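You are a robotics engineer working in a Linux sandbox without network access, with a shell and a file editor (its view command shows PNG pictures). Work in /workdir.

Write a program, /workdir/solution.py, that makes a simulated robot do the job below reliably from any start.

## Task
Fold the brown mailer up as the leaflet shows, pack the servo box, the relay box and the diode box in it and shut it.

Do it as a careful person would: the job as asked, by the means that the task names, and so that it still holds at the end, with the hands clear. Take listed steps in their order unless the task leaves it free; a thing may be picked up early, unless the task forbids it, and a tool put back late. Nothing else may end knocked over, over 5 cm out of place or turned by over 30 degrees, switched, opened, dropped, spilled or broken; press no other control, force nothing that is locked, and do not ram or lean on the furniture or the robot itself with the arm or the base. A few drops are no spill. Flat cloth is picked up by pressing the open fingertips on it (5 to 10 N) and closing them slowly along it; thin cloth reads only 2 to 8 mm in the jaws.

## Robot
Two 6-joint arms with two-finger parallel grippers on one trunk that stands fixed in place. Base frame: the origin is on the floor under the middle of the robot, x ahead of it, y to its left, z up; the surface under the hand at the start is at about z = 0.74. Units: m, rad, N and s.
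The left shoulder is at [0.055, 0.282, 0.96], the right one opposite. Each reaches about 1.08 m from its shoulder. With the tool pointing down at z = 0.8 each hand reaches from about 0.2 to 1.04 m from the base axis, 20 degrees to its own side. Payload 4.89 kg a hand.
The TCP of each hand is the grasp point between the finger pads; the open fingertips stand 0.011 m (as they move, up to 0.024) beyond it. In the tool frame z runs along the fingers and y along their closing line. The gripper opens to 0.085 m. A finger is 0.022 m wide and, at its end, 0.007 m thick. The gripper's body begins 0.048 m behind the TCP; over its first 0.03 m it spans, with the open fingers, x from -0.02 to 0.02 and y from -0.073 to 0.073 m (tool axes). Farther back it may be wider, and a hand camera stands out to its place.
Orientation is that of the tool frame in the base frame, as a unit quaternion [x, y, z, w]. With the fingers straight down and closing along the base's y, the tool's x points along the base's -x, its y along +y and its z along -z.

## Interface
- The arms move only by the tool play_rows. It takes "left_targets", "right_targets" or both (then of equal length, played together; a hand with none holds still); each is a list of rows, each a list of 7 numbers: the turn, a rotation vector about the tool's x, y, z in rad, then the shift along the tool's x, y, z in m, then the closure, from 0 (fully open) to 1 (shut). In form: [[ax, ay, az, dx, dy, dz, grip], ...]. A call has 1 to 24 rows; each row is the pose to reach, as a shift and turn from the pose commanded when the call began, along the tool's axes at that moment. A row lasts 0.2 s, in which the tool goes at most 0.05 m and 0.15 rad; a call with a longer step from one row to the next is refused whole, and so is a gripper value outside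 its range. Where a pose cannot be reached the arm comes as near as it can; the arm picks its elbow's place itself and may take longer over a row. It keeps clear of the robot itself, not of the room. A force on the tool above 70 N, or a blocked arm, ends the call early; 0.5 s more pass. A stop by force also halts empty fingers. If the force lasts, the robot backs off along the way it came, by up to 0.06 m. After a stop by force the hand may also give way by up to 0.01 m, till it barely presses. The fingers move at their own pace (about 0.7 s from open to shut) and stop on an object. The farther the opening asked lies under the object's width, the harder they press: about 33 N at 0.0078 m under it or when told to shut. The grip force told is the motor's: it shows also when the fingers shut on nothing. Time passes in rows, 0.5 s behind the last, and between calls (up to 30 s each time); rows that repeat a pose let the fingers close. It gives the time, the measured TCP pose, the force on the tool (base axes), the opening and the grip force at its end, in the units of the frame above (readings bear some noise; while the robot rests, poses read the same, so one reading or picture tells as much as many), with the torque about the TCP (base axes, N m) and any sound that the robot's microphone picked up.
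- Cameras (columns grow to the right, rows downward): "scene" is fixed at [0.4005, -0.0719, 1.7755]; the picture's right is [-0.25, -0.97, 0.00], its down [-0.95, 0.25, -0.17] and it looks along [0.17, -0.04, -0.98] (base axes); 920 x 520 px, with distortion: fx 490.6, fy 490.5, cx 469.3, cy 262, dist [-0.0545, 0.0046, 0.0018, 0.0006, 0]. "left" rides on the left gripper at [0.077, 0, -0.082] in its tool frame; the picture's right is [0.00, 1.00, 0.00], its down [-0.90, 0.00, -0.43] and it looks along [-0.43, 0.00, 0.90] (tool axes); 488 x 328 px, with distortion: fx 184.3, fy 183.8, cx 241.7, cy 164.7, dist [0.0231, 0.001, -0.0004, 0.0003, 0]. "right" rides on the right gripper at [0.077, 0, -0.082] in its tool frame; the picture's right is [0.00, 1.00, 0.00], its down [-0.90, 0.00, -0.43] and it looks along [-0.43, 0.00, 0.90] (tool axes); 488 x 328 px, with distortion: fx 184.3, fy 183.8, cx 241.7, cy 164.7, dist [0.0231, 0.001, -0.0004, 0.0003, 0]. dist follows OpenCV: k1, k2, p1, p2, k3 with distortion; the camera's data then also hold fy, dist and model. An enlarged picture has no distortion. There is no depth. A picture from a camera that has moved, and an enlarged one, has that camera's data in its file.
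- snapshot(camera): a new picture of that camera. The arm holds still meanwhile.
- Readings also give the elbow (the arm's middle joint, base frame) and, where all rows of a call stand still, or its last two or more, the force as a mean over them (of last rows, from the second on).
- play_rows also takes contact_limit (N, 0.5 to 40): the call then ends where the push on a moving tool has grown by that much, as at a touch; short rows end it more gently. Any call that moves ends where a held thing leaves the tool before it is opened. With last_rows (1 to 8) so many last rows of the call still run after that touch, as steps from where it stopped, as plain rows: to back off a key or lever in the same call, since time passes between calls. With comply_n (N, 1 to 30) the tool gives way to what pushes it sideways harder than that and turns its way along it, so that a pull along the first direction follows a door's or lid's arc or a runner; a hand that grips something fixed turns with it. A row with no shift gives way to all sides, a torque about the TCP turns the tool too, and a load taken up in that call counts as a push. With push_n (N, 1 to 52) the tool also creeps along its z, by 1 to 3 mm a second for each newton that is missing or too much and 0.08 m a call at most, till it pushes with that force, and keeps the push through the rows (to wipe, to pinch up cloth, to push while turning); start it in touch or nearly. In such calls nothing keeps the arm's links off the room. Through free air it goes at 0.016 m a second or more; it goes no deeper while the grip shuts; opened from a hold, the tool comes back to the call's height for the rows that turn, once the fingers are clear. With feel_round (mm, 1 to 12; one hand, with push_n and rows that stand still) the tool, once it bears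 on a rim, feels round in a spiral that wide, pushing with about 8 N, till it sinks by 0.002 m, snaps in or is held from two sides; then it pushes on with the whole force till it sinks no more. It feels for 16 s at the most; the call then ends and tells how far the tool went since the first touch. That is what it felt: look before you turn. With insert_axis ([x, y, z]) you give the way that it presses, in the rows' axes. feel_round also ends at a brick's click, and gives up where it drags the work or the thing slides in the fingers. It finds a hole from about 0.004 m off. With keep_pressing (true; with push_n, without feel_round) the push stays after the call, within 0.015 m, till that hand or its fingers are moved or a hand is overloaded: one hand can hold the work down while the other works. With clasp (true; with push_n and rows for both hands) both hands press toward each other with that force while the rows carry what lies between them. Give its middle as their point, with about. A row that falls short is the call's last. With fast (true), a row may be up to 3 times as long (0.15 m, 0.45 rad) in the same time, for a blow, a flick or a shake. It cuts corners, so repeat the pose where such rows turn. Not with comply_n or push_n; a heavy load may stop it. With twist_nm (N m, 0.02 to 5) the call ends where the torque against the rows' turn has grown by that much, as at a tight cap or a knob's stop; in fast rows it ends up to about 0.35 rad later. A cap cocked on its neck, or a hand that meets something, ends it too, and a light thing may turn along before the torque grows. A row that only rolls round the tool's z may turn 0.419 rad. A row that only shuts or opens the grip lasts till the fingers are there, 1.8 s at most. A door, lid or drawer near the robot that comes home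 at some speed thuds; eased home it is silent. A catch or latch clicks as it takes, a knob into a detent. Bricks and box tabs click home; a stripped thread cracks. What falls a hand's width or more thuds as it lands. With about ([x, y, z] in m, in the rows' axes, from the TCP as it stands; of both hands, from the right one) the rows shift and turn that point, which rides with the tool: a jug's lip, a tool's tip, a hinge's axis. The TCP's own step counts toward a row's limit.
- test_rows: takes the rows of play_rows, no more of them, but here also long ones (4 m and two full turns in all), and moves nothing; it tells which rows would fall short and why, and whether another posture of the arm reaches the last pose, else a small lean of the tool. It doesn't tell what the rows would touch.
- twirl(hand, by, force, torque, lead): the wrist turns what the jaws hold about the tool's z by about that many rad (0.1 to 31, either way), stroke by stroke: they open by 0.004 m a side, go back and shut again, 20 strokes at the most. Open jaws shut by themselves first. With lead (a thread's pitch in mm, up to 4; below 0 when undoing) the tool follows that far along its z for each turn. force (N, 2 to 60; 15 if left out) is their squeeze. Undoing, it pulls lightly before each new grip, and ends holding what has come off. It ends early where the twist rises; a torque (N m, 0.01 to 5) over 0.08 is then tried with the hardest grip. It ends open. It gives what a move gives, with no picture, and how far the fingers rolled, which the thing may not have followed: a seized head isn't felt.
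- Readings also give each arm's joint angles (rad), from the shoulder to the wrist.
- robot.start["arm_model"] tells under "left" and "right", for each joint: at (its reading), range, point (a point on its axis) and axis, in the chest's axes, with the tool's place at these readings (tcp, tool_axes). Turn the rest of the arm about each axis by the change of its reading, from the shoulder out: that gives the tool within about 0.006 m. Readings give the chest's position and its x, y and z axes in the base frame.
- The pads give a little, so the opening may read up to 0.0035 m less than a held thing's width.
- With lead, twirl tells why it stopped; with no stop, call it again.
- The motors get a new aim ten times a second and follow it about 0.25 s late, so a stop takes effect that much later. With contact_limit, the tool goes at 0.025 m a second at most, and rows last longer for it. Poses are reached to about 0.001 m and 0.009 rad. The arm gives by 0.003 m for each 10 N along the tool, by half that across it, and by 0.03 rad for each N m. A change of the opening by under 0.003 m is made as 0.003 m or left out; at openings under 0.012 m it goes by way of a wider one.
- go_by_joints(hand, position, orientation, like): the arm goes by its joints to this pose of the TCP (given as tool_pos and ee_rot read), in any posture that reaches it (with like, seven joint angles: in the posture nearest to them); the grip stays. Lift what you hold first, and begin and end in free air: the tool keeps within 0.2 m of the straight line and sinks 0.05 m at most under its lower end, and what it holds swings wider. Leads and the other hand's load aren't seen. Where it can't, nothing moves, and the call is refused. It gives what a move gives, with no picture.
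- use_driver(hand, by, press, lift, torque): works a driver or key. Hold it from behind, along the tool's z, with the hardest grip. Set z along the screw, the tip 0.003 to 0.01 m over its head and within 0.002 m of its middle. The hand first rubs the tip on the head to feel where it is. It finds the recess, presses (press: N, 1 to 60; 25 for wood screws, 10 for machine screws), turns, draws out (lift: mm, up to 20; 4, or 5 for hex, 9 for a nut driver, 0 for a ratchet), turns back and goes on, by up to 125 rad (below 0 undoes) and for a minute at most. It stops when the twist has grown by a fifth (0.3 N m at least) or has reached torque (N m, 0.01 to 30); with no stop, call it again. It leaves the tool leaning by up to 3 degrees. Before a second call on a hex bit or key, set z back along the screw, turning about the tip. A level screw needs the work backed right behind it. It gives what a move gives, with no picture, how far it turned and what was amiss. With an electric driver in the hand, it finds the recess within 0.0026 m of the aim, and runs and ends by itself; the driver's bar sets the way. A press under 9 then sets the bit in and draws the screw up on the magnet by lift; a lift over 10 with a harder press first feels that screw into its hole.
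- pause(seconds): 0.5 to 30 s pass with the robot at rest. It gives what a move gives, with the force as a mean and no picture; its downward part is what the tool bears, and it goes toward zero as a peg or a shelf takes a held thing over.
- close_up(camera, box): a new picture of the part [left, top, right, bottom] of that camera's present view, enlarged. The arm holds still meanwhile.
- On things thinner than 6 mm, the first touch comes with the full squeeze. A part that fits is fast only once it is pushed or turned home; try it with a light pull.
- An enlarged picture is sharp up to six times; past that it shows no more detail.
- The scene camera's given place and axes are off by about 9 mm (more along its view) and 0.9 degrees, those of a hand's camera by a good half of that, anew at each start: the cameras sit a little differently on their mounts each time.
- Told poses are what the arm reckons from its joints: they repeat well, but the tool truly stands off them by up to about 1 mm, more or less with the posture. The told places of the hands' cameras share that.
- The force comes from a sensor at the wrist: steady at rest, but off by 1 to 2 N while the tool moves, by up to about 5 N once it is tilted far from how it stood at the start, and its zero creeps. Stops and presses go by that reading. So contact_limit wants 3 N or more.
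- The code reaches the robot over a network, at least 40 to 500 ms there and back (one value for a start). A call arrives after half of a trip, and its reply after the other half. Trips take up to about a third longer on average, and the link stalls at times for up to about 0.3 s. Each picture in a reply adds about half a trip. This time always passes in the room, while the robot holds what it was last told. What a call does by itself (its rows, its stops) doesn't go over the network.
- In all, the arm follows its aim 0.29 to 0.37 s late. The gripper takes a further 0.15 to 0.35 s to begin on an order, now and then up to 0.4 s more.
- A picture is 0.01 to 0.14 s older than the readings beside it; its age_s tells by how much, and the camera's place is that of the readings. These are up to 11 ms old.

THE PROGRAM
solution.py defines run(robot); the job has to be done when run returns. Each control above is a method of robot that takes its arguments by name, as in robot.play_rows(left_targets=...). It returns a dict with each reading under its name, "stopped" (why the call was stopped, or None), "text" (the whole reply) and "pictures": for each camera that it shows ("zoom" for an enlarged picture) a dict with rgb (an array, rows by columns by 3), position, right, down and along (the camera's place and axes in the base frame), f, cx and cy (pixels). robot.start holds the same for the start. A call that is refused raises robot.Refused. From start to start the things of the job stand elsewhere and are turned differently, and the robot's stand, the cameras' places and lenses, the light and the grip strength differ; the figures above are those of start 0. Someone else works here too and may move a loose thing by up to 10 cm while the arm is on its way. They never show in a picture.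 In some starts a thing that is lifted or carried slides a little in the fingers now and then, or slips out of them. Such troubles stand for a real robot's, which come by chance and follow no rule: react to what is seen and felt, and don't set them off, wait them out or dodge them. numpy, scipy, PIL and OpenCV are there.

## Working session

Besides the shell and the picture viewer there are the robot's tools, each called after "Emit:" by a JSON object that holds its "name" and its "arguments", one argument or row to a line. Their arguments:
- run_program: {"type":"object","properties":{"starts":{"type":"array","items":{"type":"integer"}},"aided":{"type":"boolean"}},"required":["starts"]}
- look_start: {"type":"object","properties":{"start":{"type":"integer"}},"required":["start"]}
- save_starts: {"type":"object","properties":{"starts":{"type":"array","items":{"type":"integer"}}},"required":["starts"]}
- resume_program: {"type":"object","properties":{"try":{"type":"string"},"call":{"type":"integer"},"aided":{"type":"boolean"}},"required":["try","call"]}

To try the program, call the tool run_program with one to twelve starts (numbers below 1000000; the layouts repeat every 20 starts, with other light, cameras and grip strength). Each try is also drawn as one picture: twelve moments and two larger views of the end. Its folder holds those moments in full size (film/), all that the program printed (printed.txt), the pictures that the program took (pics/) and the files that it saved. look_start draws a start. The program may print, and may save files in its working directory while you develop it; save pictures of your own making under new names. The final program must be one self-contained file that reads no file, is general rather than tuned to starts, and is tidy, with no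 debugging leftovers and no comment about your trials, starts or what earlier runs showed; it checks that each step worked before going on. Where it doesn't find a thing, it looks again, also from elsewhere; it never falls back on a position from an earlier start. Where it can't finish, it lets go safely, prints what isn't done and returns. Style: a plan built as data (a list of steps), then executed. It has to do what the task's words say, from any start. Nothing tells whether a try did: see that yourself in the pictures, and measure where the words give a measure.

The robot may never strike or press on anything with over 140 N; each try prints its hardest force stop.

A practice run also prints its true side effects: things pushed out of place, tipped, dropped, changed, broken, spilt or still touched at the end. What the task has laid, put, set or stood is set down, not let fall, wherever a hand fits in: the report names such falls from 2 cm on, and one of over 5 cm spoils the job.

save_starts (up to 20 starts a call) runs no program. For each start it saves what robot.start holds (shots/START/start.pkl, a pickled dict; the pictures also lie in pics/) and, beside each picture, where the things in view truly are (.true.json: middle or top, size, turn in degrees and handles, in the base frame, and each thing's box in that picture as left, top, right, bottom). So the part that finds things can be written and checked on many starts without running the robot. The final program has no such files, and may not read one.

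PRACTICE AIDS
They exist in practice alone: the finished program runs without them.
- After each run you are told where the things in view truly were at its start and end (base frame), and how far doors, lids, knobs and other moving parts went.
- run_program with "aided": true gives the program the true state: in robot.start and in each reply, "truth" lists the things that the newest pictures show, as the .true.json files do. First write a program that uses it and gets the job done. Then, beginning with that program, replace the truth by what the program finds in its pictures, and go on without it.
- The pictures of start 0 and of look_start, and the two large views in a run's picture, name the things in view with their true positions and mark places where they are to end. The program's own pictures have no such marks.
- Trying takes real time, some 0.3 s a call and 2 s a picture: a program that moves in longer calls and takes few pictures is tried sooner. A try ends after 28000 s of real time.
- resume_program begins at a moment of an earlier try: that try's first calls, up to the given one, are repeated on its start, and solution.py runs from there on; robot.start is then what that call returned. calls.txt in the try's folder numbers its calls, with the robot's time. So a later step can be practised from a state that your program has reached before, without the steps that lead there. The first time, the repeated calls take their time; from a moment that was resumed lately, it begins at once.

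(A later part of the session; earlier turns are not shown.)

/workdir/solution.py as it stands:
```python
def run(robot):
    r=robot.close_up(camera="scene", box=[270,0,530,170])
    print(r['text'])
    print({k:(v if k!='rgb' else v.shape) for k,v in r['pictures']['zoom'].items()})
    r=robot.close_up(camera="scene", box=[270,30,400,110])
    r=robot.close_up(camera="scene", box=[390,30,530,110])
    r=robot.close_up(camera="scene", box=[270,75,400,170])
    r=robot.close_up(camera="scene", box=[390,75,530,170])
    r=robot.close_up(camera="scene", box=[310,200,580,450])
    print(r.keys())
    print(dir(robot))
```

Emit:
{"name": "run_program", "arguments": {
  "starts": [13],
  "aided": true
}}

```text
start 13: the program ran to its end; ended at 3 s after 6 calls; force stops 0; side effects: none; picture: runs/002_start13/film.png
truly, at the start (base frame, m): brown mailer middle [0.629, -0.019, 0.741], turned 64.0 degrees; servo box middle [0.608, 0.172, 0.75], turned -138.0 degrees; brown mailer inside top [0.625, -0.018, 0.743], turned 64.0 degrees; relay box middle [0.642, -0.252, 0.75], turned 63.0 degrees; diode box middle [0.747, -0.285, 0.75], turned 119.0 degrees; brown mailer right lid wing middle [0.524, 0.141, 0.741], turned to 0.0 degrees (shut 90.0, open 0.0); brown mailer right back ear middle [0.603, 0.114, 0.741], turned to 0.0 degrees (shut 90.0, open 0.0); brown mailer lid middle [0.481, 0.053, 0.741], turned to -0.0 degrees (shut 90.0, open 0.0); brown mailer back wall middle [0.554, 0.017, 0.741], turned to -0.0 degrees (shut 90.0, open 0.0); brown mailer right outer wall middle [0.68, 0.086, 0.741], turned to -0.0 degrees (shut 90.0, open 0.0); brown mailer tuck flap middle [0.411, 0.087, 0.741], turned to -0.0 degrees (shut 90.0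, open 0.0); brown mailer left inner wall middle [0.548, -0.182, 0.741], turned to 0.0 degrees (shut 90.0, open 0.0); brown mailer right wall top middle [0.695, 0.115, 0.741], turned to 0.0 degrees (shut 90.0, open 0.0); brown mailer right inner wall middle [0.709, 0.144, 0.741], turned to 0.0 degrees (shut 90.0, open 0.0); brown mailer left wall top middle [0.562, -0.154, 0.741], turned to 0.0 degrees (shut 90.0, open 0.0); brown mailer left lid wing middle [0.437, -0.035, 0.741], turned to 0.0 degrees (shut 90.0, open 0.0)
truly, at the end (base frame, m): brown mailer middle [0.629, -0.019, 0.741], turned 64.0 degrees; servo box middle [0.608, 0.172, 0.75], turned -138.0 degrees; brown mailer inside top [0.625, -0.018, 0.743], turned 64.0 degrees; relay box middle [0.642, -0.252, 0.75], turned 63.0 degrees; diode box middle [0.747, -0.285, 0.75], turned 119.0 degrees; brown mailer right lid wing middle [0.524, 0.141, 0.741], turned to 0.0 degrees (shut 90.0, open 0.0); brown mailer right back ear middle [0.603, 0.114, 0.741], turned to 0.0 degrees (shut 90.0, open 0.0); brown mailer lid middle [0.481, 0.053, 0.741], turned to -0.0 degrees (shut 90.0, open 0.0); brown mailer back wall middle [0.554, 0.017, 0.741], turned to -0.0 degrees (shut 90.0, open 0.0); brown mailer right outer wall middle [0.68, 0.086, 0.741], turned to -0.0 degrees (shut 90.0, open 0.0); brown mailer tuck flap middle [0.411, 0.087, 0.741], turned to -0.0 degrees (shut 90.0, open 0.0); brown mailer left inner wall middle [0.548, -0.182, 0.741], turned to 0.0 degrees (shut 90.0, open 0.0); brown mailer right wall top middle [0.695, 0.115, 0.741], turned to 0.0 degrees (shut 90.0, open 0.0); brown mailer right inner wall middle [0.709, 0.144, 0.741], turned to 0.0 degrees (shut 90.0, open 0.0); brown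 mailer left wall top middle [0.562, -0.154, 0.741], turned to 0.0 degrees (shut 90.0, open 0.0); brown mailer left lid wing middle [0.437, -0.035, 0.741], turned to 0.0 degrees (shut 90.0, open 0.0)
truly, parts that move: brown mailer right lid wing turns from 90 (shut) to 0 (open) degrees: 0 at the start, 0 to 0 on the way, 0 at the end; brown mailer right back ear turns from 90 (shut) to 0 (open) degrees: 0 at the start, 0 to 0 on the way, 0 at the end; brown mailer lid turns from 90 (shut) to 0 (open) degrees: -0 at the start, -0 to -0 on the way, -0 at the end; brown mailer back wall turns from 90 (shut) to 0 (open) degrees: -0 at the start, -0 to -0 on the way, -0 at the end; brown mailer right outer wall turns from 90 (shut) to 0 (open) degrees: -0 at the start, -0 to -0 on the way, -0 at the end; brown mailer tuck flap turns from 90 (shut) to 0 (open) degrees: -0 at the start, -0 to -0 on the way, -0 at the end; brown mailer left inner wall turns from 90 (shut) to 0 (open) degrees: 0 at the start, 0 to 0 on the way, 0 at the end; brown mailer right wall top turns from 90 (shut) to 0 (open) degrees: 0 at the start, 0 to 0 on the way, 0 at the end
2.93 times; it has an f, cx and cy of its own
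{'position': array([ 0.492 , -0.0584,  1.7399]), 'right': array([-0.1819, -0.9833,  0.    ]), 'down': array([-0.9635,  0.1782, -0.1998]), 'along': array([ 0.1964, -0.0363, -0.9798]), 'f': 1495.7, 'cx': 669.0, 'cy': 787.6, 'age_s': 0.03, 'rgb': (518, 920, 3)}
dict_keys(['stopped', 'text', '2.05 times; it has an f, cx and cy of its own', 'truth', 'pictures'])
['Refused', '__class__', '__delattr__', '__dict__', '__dir__', '__doc__', '__eq__', '__firstlineno__', '__format__', '__ge__', '__getattr__', '__getattribute__', '__getstate__', '__gt__', '__hash__', '__init__', '__init_subclass__', '__le__', '__lt__', '__module__', '__ne__', '__new__', '__reduce__', '__reduce_ex__', '__repr__', '__setattr__', '__sizeof__', '__static_attributes__', '__str__', '__subclasshook__', '__weakref__', '_answer', '_n', 'start']
```

```bash
cd /workdir; ls -R runs/002_start13; cat runs/002_start13/calls.txt
```

```text
runs/002_start13:
calls.txt
film
film.png
pics
printed.txt
solution.py

runs/002_start13/film:
00_0s.png
01_0s.png
02_0s.png
03_0s.png
04_0s.png
05_0s.png
06_3s.png
07_3s.png
08_3s.png
09_3s.png
10_3s.png
11_3s.png

runs/002_start13/pics:
000_left.json
000_left.png
000_right.json
000_right.png
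000_scene.json
000_scene.png
001_zoom.json
001_zoom.png
002_zoom.json
002_zoom.png
003_zoom.json
003_zoom.png
004_zoom.json
004_zoom.png
005_zoom.json
005_zoom.png
006_zoom.json
006_zoom.png
1 0.2 s close_up
2 0.6 s close_up
3 1.1 s close_up
4 1.5 s close_up
5 1.9 s close_up
6 2.4 s close_up
```

View /workdir/runs/002_start13/film.png

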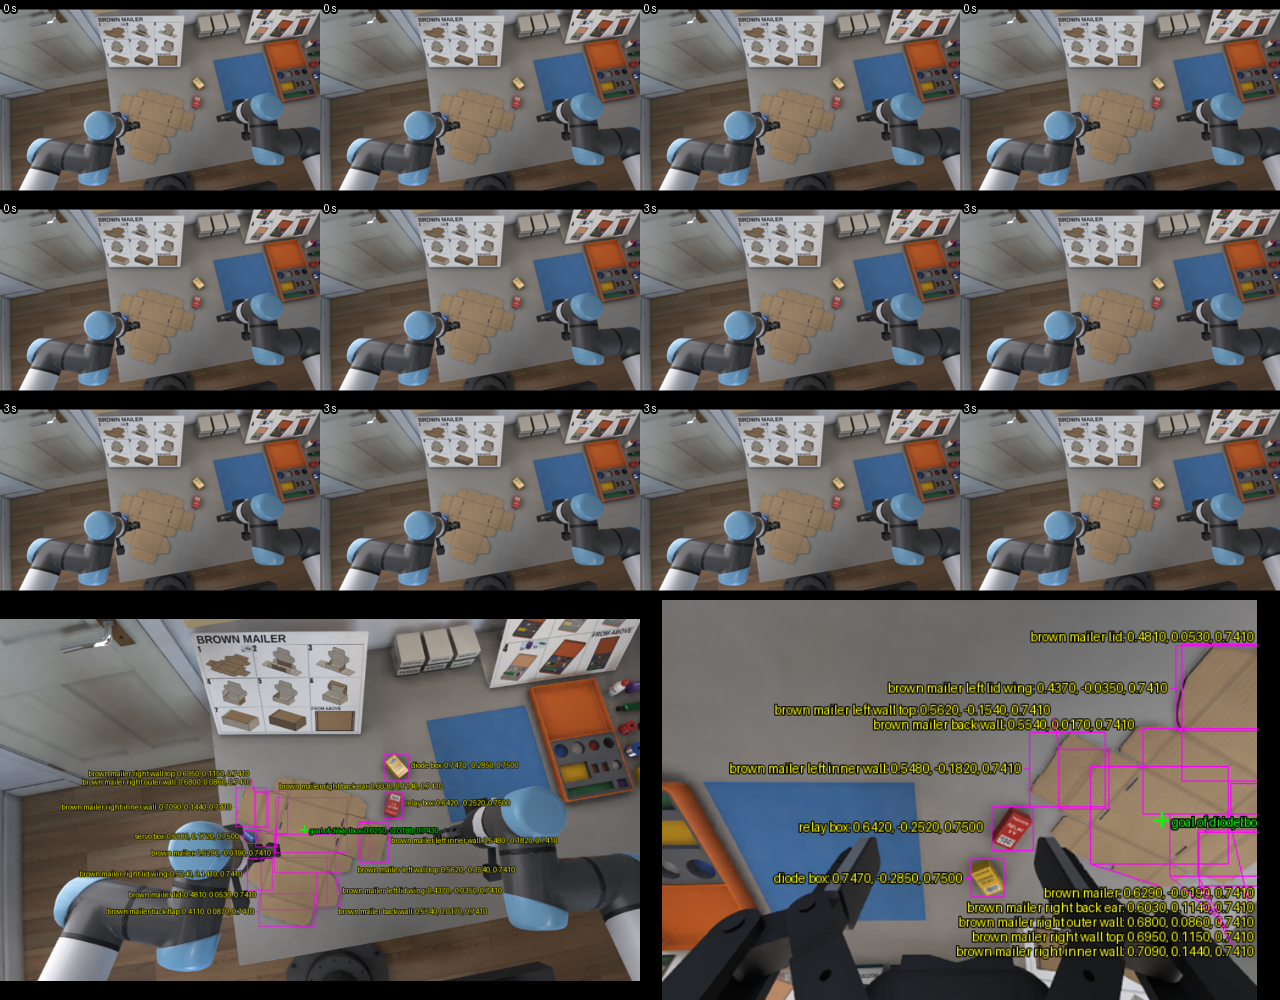

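```bash
cd /workdir; python3 -c "
from PIL import Image
ims=[Image.open(f'runs/002_start13/pics/00{i}_zoom.png') for i in range(1,7)]
print([i.size for i in ims])
W=Image.new('RGB',(1840,1040))
for i in range(4): W.paste(ims[1+i],((i%2)*920,(i//2)*520))
W.save('v/leaf.png')
"
```

```text
[(920, 518), (920, 518), (920, 518), (920, 518), (920, 518), (920, 518)]
```

View /workdir/runs/002_start13/pics/001_zoom.png

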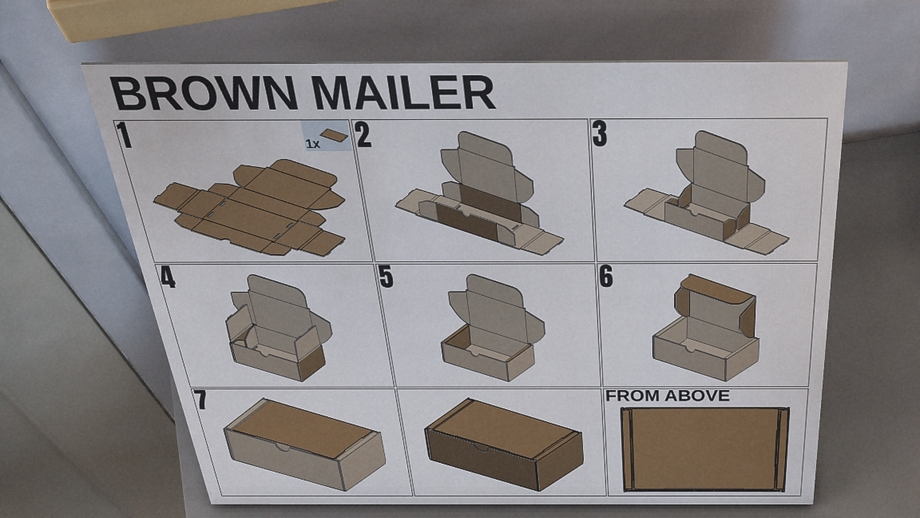

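View /workdir/v/leaf.png

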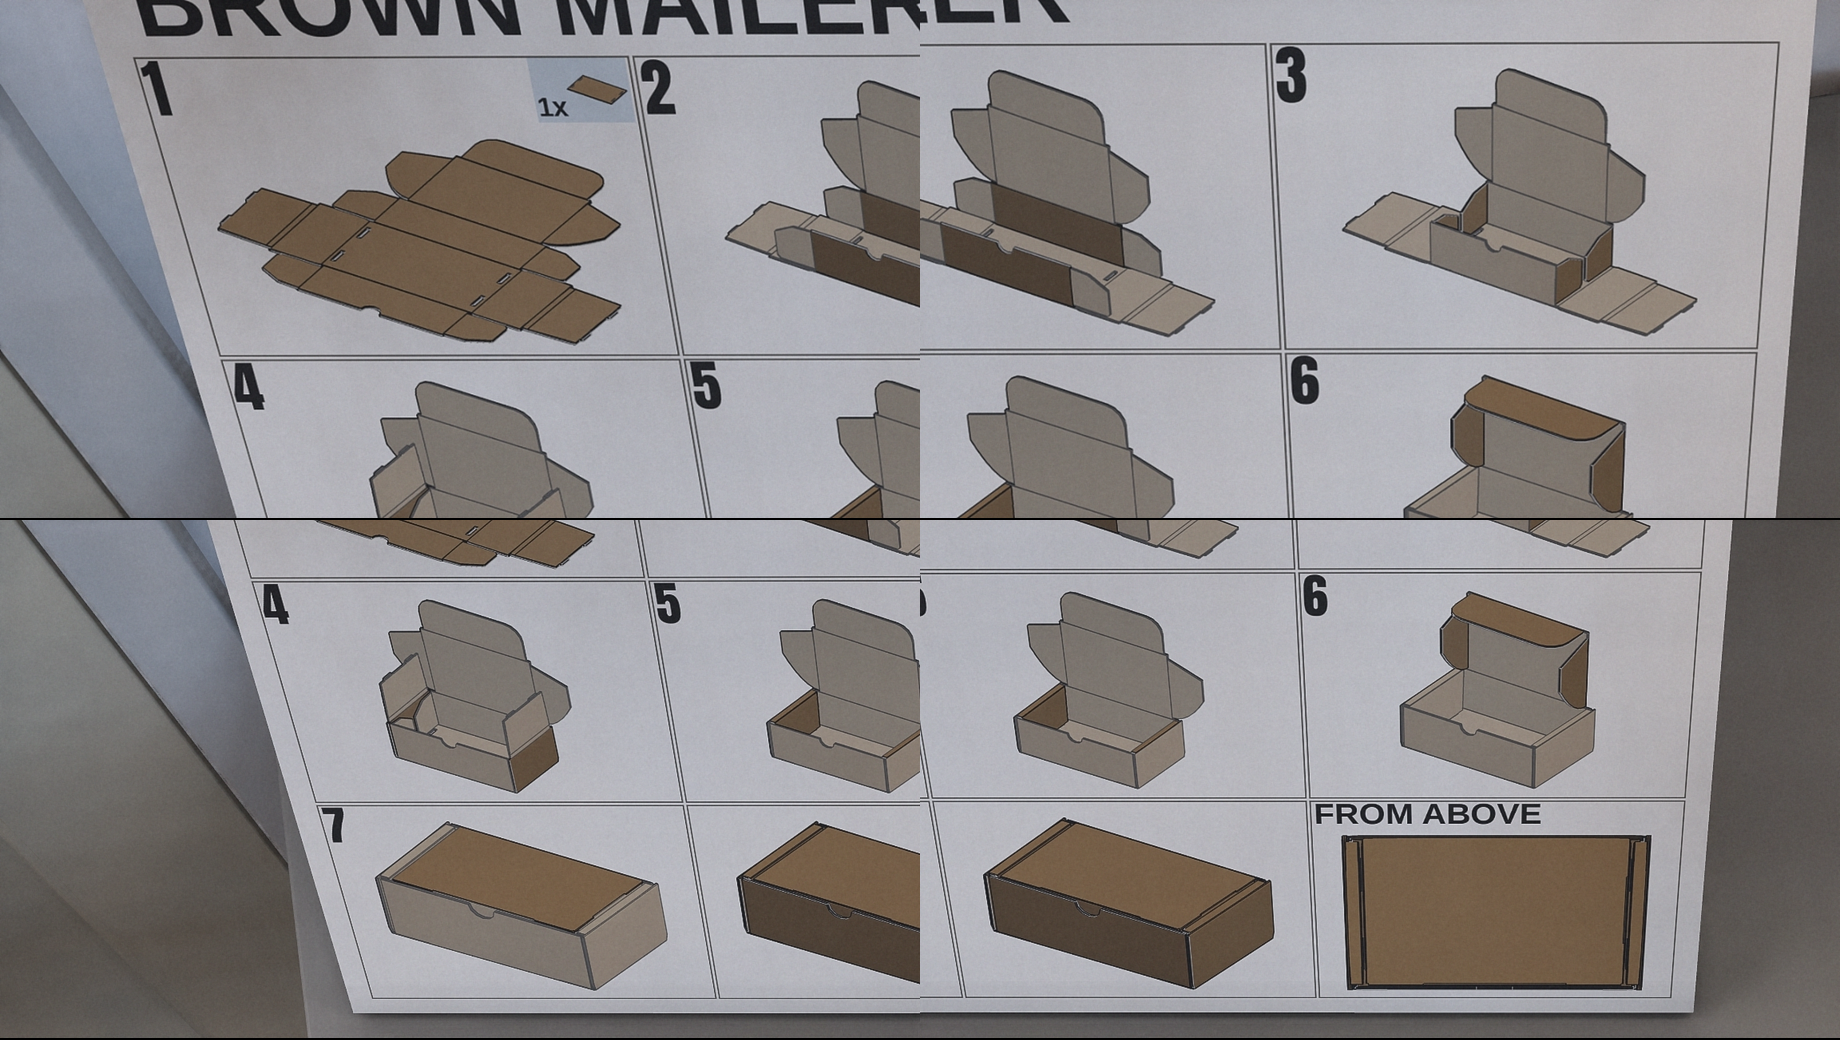

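```bash
mkdir -p /workdir/dev; cd /workdir; cat > dev/lib.py <<'E'
import numpy as np, cv2, time, pickle
from scipy.spatial.transform import Rotation as Rot
np.set_printoptions(precision=4, suppress=True, linewidth=200)
A=lambda *v: np.array(v,float)
def rz(d): return Rot.from_euler('z',d,degrees=True).as_matrix()
def ry(d): return Rot.from_euler('y',d,degrees=True).as_matrix()
def rx(d): return Rot.from_euler('x',d,degrees=True).as_matrix()
def unit(v):
    v=np.array(v,float); return v/np.linalg.norm(v)
DOWN=np.diag([-1.,1.,-1.])
def frame(z,y=None,x=None):
    z=unit(z)
    if y is not None:
        y=np.array(y,float); y=unit(y-z*(y@z)); x=np.cross(y,z)
    else:
        x=np.array(x,float); x=unit(x-z*(x@z)); y=np.cross(z,x)
    return np.c_[x,y,z]
HANDS=('left','right')
class Bot:
    def __init__(s,robot):
        s.r=robot; s.cmd={}; s.grip={}; s.last=robot.start; s.n=0; s.truth={}; s.meas={}
        s.take(robot.start)
        for h in HANDS:
            s.cmd[h]=s.meas[h]
            w=robot.start[h+'_gripper_width']; s.grip[h]=float(np.clip(1-w/0.085,0,1))
            if w<0.003: s.grip[h]=1.0
    def take(s,rep):
        for h in HANDS:
            if h+'_tool_pos' in rep:
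                s.meas[h]=(np.array(rep[h+'_tool_pos'],float),Rot.from_quat(rep[h+'_ee_rot']).as_matrix()); s.last=rep
        tr=rep.get('truth')
        if tr:
            if isinstance(tr,dict): tr=tr.get('things',tr)
            s.fresh=set()
            for t in tr: s.truth[t['name'].replace('brown mailer ','')]=t; s.fresh.add(t['name'].replace('brown mailer ',''))
        return rep
    def call(s,name,**k):
        s.n+=1
        return s.take(getattr(s.r,name)(**k))
    def rows(s,h,poses):
        p0,R0=s.cmd[h]
        return [[*map(float,Rot.from_matrix(R0.T@R).as_rotvec()),*map(float,R0.T@(p-p0)),float(g)] for p,R,g in poses]
    def dense(s,paths,step,turn):
        n=max(len(v) for v in paths.values()); out={h:[] for h in paths}
        cur={h:(*s.cmd[h],s.grip[h]) for h in paths}
        for i in range(n):
            nxt={}; m=1
            for h,v in paths.items():
                w=v[min(i,len(v)-1)]
                nxt[h]=(np.array(w[0],float),cur[h][1] if len(w)<2 or w[1] is None else w[1],cur[h][2] if len(w)<3 else w[2])
                m=max(m,np.linalg.norm(nxt[h][0]-cur[h][0])/step,Rot.from_matrix(cur[h][1].T@nxt[h][1]).magnitude()/turn)
            m=int(np.ceil(m-1e-9))
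            for h in paths:
                rv=Rot.from_matrix(cur[h][1].T@nxt[h][1]).as_rotvec()
                for k in range(1,m+1):
                    f=k/m
                    out[h].append((cur[h][0]+(nxt[h][0]-cur[h][0])*f,cur[h][1]@Rot.from_rotvec(rv*f).as_matrix(),cur[h][2]+(nxt[h][2]-cur[h][2])*f))
            cur=nxt
        return out
    def go(s,left=None,right=None,step=0.04,turn=0.14,**opt):
        paths={h:v for h,v in (('left',left),('right',right)) if v}
        d=s.dense(paths,step,turn); n=len(next(iter(d.values())))
        for i in range(0,n,24):
            rep=s.call('play_rows',**{h+'_targets':s.rows(h,d[h][i:i+24]) for h in d},**opt)
            for h in d:
                p,R,g=d[h][i:i+24][-1]; s.cmd[h]=(p,R); s.grip[h]=g
            extra=[l for l in rep['text'].split('\n') if not l.startswith(('left_','right_','t:','chest'))]
            if extra and getattr(s,'verbose',True): print('   note',s.n,extra)
            if rep['stopped'] or 'push_n' in opt or 'comply_n' in opt:
                for h in d: s.cmd[h]=s.meas[h]
            if rep['stopped']:
                print('   STOP',s.n,rep['stopped']); break
        return rep
    def go1(s,h,path,**k): return s.go(**{h:path},**k)
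    def joints(s,h,p,R,like=None):
        k={} if like is None else dict(like=list(map(float,like)))
        rep=s.call('go_by_joints',hand=h,position=list(map(float,p)),orientation=list(map(float,Rot.from_matrix(R).as_quat())),**k)
        s.cmd[h]=(np.array(p,float),R); return rep
    def snap(s,c='scene'): return s.call('snapshot',camera=c)['pictures'][c]
    def zoom(s,c,box): return s.call('close_up',camera=c,box=[int(b) for b in box])['pictures']['zoom']
    def F(s,h): return np.array(s.last[h+'_ft_force'])
    def mailer(s):
        m=s.truth['brown mailer']; c=np.array(m['centre'],float); yaw=m['yaw']
        return A(c[0],c[1],0.74),rz(yaw)
    def angles(s):
        return ' '.join(f"{''.join(w[0] for w in n.split()).upper() if n!='lid' else 'LID'}={t['now']:.0f}" for n,t in sorted(s.truth.items()) if 'now' in t and n in s.fresh)
def project(pic,P):
    P=np.atleast_2d(P)-np.array(pic['position'])
    z=P@np.array(pic['along']); x=P@np.array(pic['right'])/z; y=P@np.array(pic['down'])/z
    if 'dist' in pic:
        k1,k2,p1,p2,k3=pic['dist']; r2=x*x+y*y; d=1+k1*r2+k2*r2**2+k3*r2**3
        x,y=x*d+2*p1*x*y+p2*(r2+2*x*x),y*d+p1*(r2+2*y*y)+2*p2*x*y
    return np.c_[x*pic['f']+pic['cx'],y*pic.get('fy',pic['f'])+pic['cy']]
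E
cat > dev/mk.sh <<'E'
#!/bin/bash
cd /workdir; cat dev/lib.py "$@" > solution.py; python3 -m py_compile solution.py
E
chmod +x dev/mk.sh
cat > dev/e1.py <<'E'
def run(robot):
    b=Bot(robot); c,M=b.mailer()
    # top view of the blank with the right camera looking straight down
    Rv=M@rz(90)@DOWN@ry(25.5)
    print('cam along',Rv@A(-.43,0,.9))
    b.go(left=[(A(.5,.45,1.1),DOWN)])
    print(b.last['text']); print(b.last.keys(), b.last['pictures'].keys())
    for tgt,hh in (((0,0.08),0.36),((0.11,0.0),0.2),((0.06,0.18),0.2)):
        cam=c+M@A(*tgt,hh); p=cam-Rv@A(.077,0,-.082)
        b.go(right=[(p,Rv)]); print(b.meas['right'][0]-p)
        pic=b.snap('right'); z=b.zoom('right',[90,60,394,265]); print(b.truth['brown mailer'])
    # look at the left gripper with the right camera
    b.go(right=[(A(.5,-.15,1.0),DOWN)])
    RL=frame((0,-1,0),y=(1,0,0)); 
    if (RL@A(1,0,0))[2]<0: RL=frame((0,-1,0),y=(-1,0,0))
    b.joints('left',A(.45,0.05,1.25),RL) if False else None
    print(robot.test_rows(left_targets=b.rows('left',[(A(.5,.1,1.2),RL,0)]))['text'])
    print(robot.test_rows(left_targets=b.rows('left',[(A(.5,.1,1.2),RL@rz(180),0)]))['text'])
E
dev/mk.sh dev/e1.py
```

```text
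(no output)
```

Emit:
{"name": "run_program", "arguments": {
  "starts": [8],
  "aided": true
}}

```text
start 8: the program ran to its end; ended at 17 s after 13 calls; force stops 0; side effects: none; picture: runs/003_start8/film.png
truly, at the start (base frame, m): brown mailer middle [0.562, 0.087, 0.741], turned -88.0 degrees; servo box middle [0.386, 0.163, 0.75], turned -66.0 degrees; brown mailer inside top [0.566, 0.087, 0.743], turned -88.0 degrees; relay box middle [0.753, -0.094, 0.75], turned -159.0 degrees; diode box middle [0.476, -0.172, 0.75], turned 144.0 degrees; brown mailer right inner wall middle [0.57, -0.095, 0.741], turned to 0.0 degrees (shut 90.0, open 0.0); brown mailer right wall top middle [0.569, -0.063, 0.741], turned to 0.0 degrees (shut 90.0, open 0.0); brown mailer right back ear middle [0.648, -0.018, 0.741], turned to 0.0 degrees (shut 90.0, open 0.0); brown mailer right outer wall middle [0.567, -0.031, 0.741], turned to -0.0 degrees (shut 90.0, open 0.0); brown mailer left inner wall middle [0.554, 0.268, 0.741], turned to 0.0 degrees (shut 90.0, open 0.0); brown mailer left wall top middle [0.556, 0.236, 0.741], turned to 0.0 degrees (shut 90.0, open 0.0); brown mailer right lid wing middle [0.731, -0.004, 0.741], turned to 0.0 degrees (shut 90.0, open 0.0); brown mailer left outer wall middle [0.557, 0.204, 0.741], turned to -0.0 degrees (shut 90.0, open 0.0); brown mailer left front ear middle [0.476, 0.192, 0.741], turned to -0.0 degrees (shut 90.0, open 0.0); brown mailer left back ear middle [0.639, 0.199, 0.741], turned to 0.0 degrees (shut 90.0, open 0.0); brown mailer right front ear middle [0.485, -0.025, 0.741], turned to -0.0 degrees (shut 90.0, open 0.0)
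truly, at the end (base frame, m): brown mailer middle [0.562, 0.087, 0.741], turned -88.0 degrees; servo box middle [0.386, 0.163, 0.75], turned -66.0 degrees; brown mailer inside top [0.566, 0.087, 0.743], turned -88.0 degrees; relay box middle [0.753, -0.094, 0.75], turned -159.0 degrees; diode box middle [0.476, -0.172, 0.75], turned 144.0 degrees; brown mailer right inner wall middle [0.57, -0.095, 0.741], turned to 0.0 degrees (shut 90.0, open 0.0); brown mailer right front ear middle [0.485, -0.025, 0.741], turned to -0.0 degrees (shut 90.0, open 0.0); brown mailer right wall top middle [0.569, -0.063, 0.741], turned to 0.0 degrees (shut 90.0, open 0.0); brown mailer right outer wall middle [0.567, -0.031, 0.741], turned to -0.0 degrees (shut 90.0, open 0.0); brown mailer right back ear middle [0.648, -0.018, 0.741], turned to 0.0 degrees (shut 90.0, open 0.0); brown mailer front wall middle [0.48, 0.083, 0.741], turned to 0.0 degrees (shut 90.0, open 0.0); brown mailer right lid wing middle [0.731, -0.004, 0.741], turned to 0.0 degrees (shut 90.0, open 0.0); brown mailer back wall middle [0.645, 0.09, 0.741], turned to -0.0 degrees (shut 90.0, open 0.0); brown mailer left inner wall middle [0.554, 0.268, 0.741], turned to 0.0 degrees (shut 90.0, open 0.0); brown mailer left wall top middle [0.556, 0.236, 0.741], turned to 0.0 degrees (shut 90.0, open 0.0); brown mailer left front ear middle [0.476, 0.192, 0.741], turned to -0.0 degrees (shut 90.0, open 0.0)
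truly, parts that move: brown mailer right inner wall turns from 90 (shut) to 0 (open) degrees: 0 at the start, 0 to 0 on the way, 0 at the end; brown mailer right wall top turns from 90 (shut) to 0 (open) degrees: 0 at the start, 0 to 0 on the way, 0 at the end; brown mailer right back ear turns from 90 (shut) to 0 (open) degrees: 0 at the start, 0 to 0 on the way, 0 at the end; brown mailer right outer wall turns from 90 (shut) to 0 (open) degrees: -0 at the start, -0 to -0 on the way, -0 at the end; brown mailer left inner wall turns from 90 (shut) to 0 (open) degrees: 0 at the start, 0 to 0 on the way, 0 at the end; brown mailer left wall top turns from 90 (shut) to 0 (open) degrees: 0 at the start, 0 to 0 on the way, 0 at the end; brown mailer right lid wing turns from 90 (shut) to 0 (open) degrees: 0 at the start, 0 to 0 on the way, 0 at the end; brown mailer left outer wall turns from 90 (shut) to 0 (open) degrees: -0 at the start, -0 to -0 on the way, -0 at the end
3, 1.665, 1.567, -0.377]
left_elbow: [-0.004, 0.387, 1.3791]
right_tool_pos: [0.6535, -0.2096, 0.9886]
right_ee_rot: [0.0, 1.0, 0.0, 0.0]
right_ft_force: [0.2, 0.0, 0.3]
right_ft_torque: [0.01, 0.04, 0.01]
right_gripper_width: 0.0853
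right_finger_force: 0.2
right_joint angles: [0.126, 0.349, 0.0, 1.557, 1.904, 1.571, 0.126]
right_elbow: [0.203, -0.395, 1.3589]
left joints allow a turn about the tool's z of: [2.618, -3.316]
chest position: [0.0001, 0.0001, 0.96]
chest axes: [[1.0, 0.0001, -0.0001], [-0.0001, 1.0, -0.0001], [0.0001, 0.0001, 1.0]]
dict_keys(['stopped', 'text', 't', 'left_tool_pos', 'left_ee_rot', 'left_ft_force', 'left_ft_torque', 'left_gripper_width', 'left_finger_force', 'left_joint angles', 'left_elbow', 'right_tool_pos', 'right_ee_rot', 'right_ft_force', 'right_ft_torque', 'right_gripper_width', 'right_finger_force', 'right_joint angles', 'right_elbow', "left joints allow a turn about the tool's z of", 'chest position', 'chest axes', 'truth', 'pictures']) dict_keys([])
   note 2 ['right hand out of reach, approached as far as the arm can: row 8 (row 8: joint 3 at its end (1 is at the shoulder); short by 0.02 m and 0.035 rad)', "right joints allow a turn about the tool's z of: [2.618, -3.316]", 'the right forearm leant on something, up to 83 N', 'stops so far: 1', 'stopped in row 8 (right hand): the arm was blocked; the commanded pose is now the measured one']
   STOP 2 stopped in row 8 (right hand): the arm was blocked; the commanded pose is now the measured one
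[-0.0056 -0.0744 -0.0018]
{'name': 'brown mailer', 'centre': [0.562, 0.087, 0.741], 'size': [0.176, 0.108, 0.003], 'yaw': -88.0, 'tilt': 0, 'foot_top_z': [0.74, 0.743]}
   note 5 ["right joints allow a turn about the tool's z of: [2.618, -3.316]", 'stops so far: 1']
[-0.0003 -0.0003  0.0005]
{'name': 'brown mailer', 'centre': [0.562, 0.087, 0.741], 'size': [0.176, 0.108, 0.003], 'yaw': -88.0, 'tilt': 0, 'foot_top_z': [0.74, 0.743]}
   note 8 ['right hand out of reach, approached as far as the arm can: row 5 (row 5: joint 3 at its end (1 is at the shoulder); short by 0.034 m and 0.0 rad)', "right joints allow a turn about the tool's z of: [2.618, -3.316]", 'stops so far: 1']
[-0.0325 -0.0111 -0.0009]
{'name': 'brown mailer', 'centre': [0.562, 0.087, 0.741], 'size': [0.176, 0.108, 0.003], 'yaw': -88.0, 'tilt': 0, 'foot_top_z': [0.74, 0.743]}
   note 11 ["right joints allow a turn about the tool's z of: [2.618, -3.316]", 'stops so far: 1']
every row is in reach
every row is in reach
```

View /workdir/runs/003_start8/film.png

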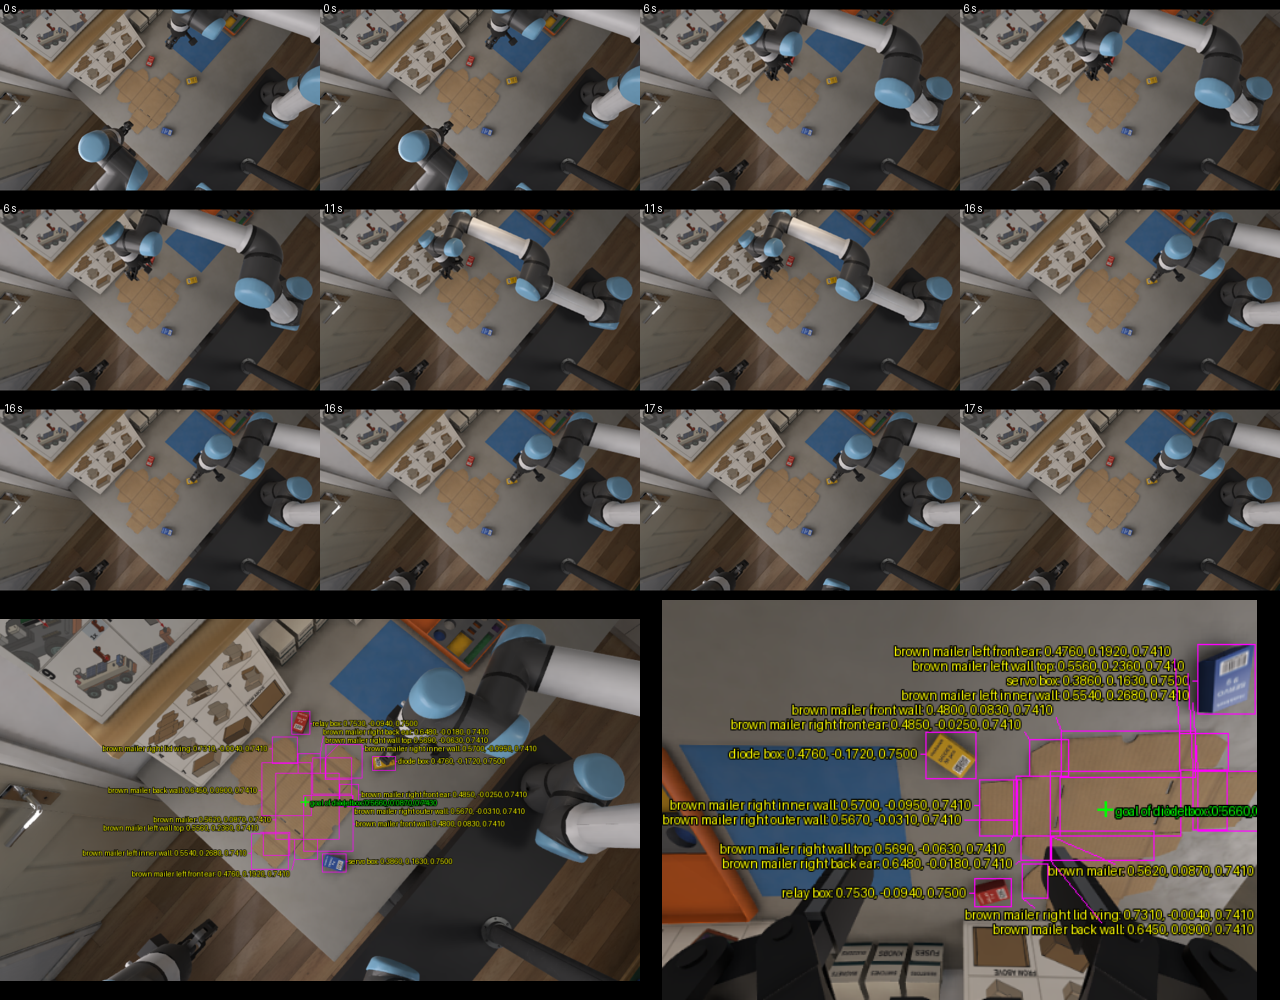

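```bash
cd /workdir; ls runs/003_start8/pics; cat runs/003_start8/calls.txt; python3 -c "
from PIL import Image
import glob
ims=[Image.open(f) for f in sorted(glob.glob('runs/003_start8/pics/*zoom.png'))]
print([i.size for i in ims])
w,h=ims[0].size
W=Image.new('RGB',(w*2,h*2))
for i in range(3): W.paste(ims[i],((i%2)*w,(i//2)*h))
W.save('v/a.png')
"
```

```text
000_left.json
000_left.png
000_right.json
000_right.png
000_scene.json
000_scene.png
003_right.json
003_right.png
004_zoom.json
004_zoom.png
007_right.json
007_right.png
008_zoom.json
008_zoom.png
011_right.json
011_right.png
012_zoom.json
012_zoom.png
1 1.9 s play_rows
2 4.4 s play_rows
3 4.8 s snapshot
4 5.5 s close_up
5 7.9 s play_rows
6 8.3 s snapshot
7 8.9 s close_up
8 11.2 s play_rows
9 11.7 s snapshot
10 12.3 s close_up
11 15.9 s play_rows
12 16.3 s test_rows
13 16.8 s test_rows
[(488, 327), (488, 327), (488, 327)]
```

View /workdir/v/a.png

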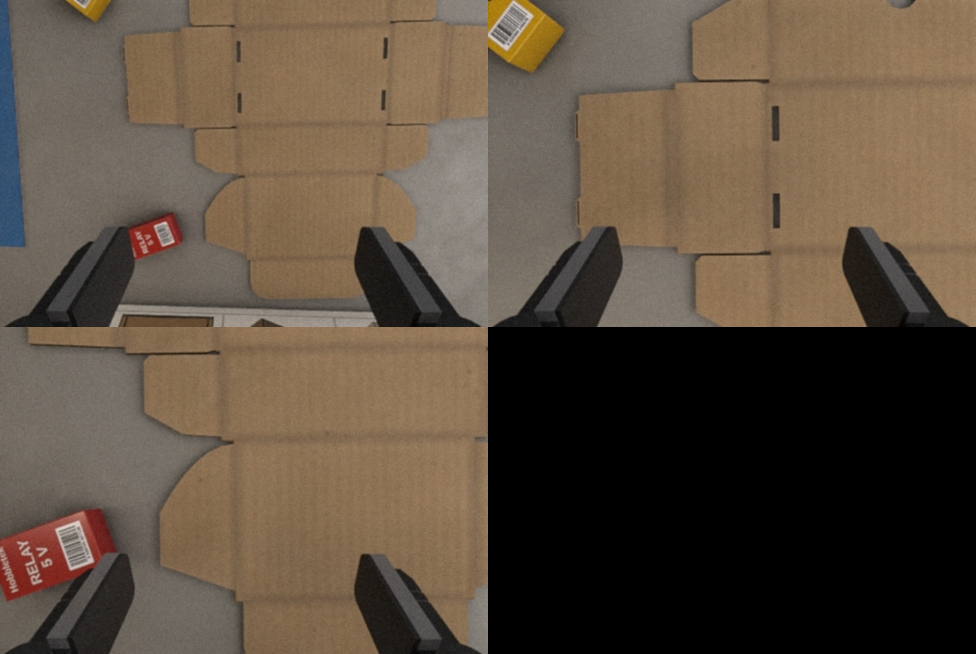

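```bash
cd /workdir; cat > dev/off.py <<'E'
import json,sys
exec(open('/workdir/dev/lib.py').read())
from PIL import Image
def load(path):
    d=json.load(open(path.replace('.png','.json'))); d['rgb']=np.array(Image.open(path).convert('RGB')); return d
def rect(pic,c,M,x0,x1,y0,y1,res,z=0.003):
    xs=np.arange(x0,x1,res); ys=np.arange(y1,y0,-res)
    X,Y=np.meshgrid(xs,ys); P=c+np.c_[X.ravel(),Y.ravel(),np.full(X.size,z)]@M.T
    uv=project(pic,P).astype(np.float32)
    return cv2.remap(pic['rgb'],uv[:,0].reshape(X.shape),uv[:,1].reshape(X.shape),cv2.INTER_CUBIC)
def grid(im,x0,x1,y0,y1,res,st=0.01):
    im=im.copy()
    for x in np.arange(np.ceil(x0/st)*st,x1,st):
        u=int(round((x-x0)/res)); 
        if u<im.shape[1]: im[::3,u]=(0,255,255) if round(x/st)%5==0 else (0,90,200)
        if round(x/st)%2==0: cv2.putText(im,f'{x*1000:.0f}',(u+2,12),0,.4,(255,255,255))
    for y in np.arange(np.ceil(y0/st)*st,y1,st):
        v=int(round((y1-y)/res))
        if v<im.shape[0]: im[v,::3]=(0,255,255) if round(y/st)%5==0 else (0,90,200)
        if round(y/st)%2==0: cv2.putText(im,f'{y*1000:.0f}',(2,v-2),0,.4,(255,255,255))
    return im
def truth(s):
    th={}
    for c in ['scene','left','right']:
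        for t in json.load(open(f'/workdir/shots/{s}/pics/000_{c}.true.json'))['things']: th[t['name']]=t
    return th
E
python3 - <<'E'
exec(open('/workdir/dev/off.py').read())
c=A(.562,.087,.74); M=rz(-88)
a=(0,.23,-.12,.12,.00025)
i1=grid(rect(load('runs/003_start8/pics/008_zoom.png'),c,M,*a),*a)
a=(0,.23,.04,.28,.00025)
i2=grid(rect(load('runs/003_start8/pics/012_zoom.png'),c,M,*a),*a)
Image.fromarray(np.hstack([i1[:960],i2[:960]])).save('v/a.png')
a=(-.23,.23,-.13,.29,.0004)
Image.fromarray(grid(rect(load('runs/003_start8/pics/003_right.png'),c,M,*a),*a)).save('v/b.png')
E
```

```text
(no output)
```

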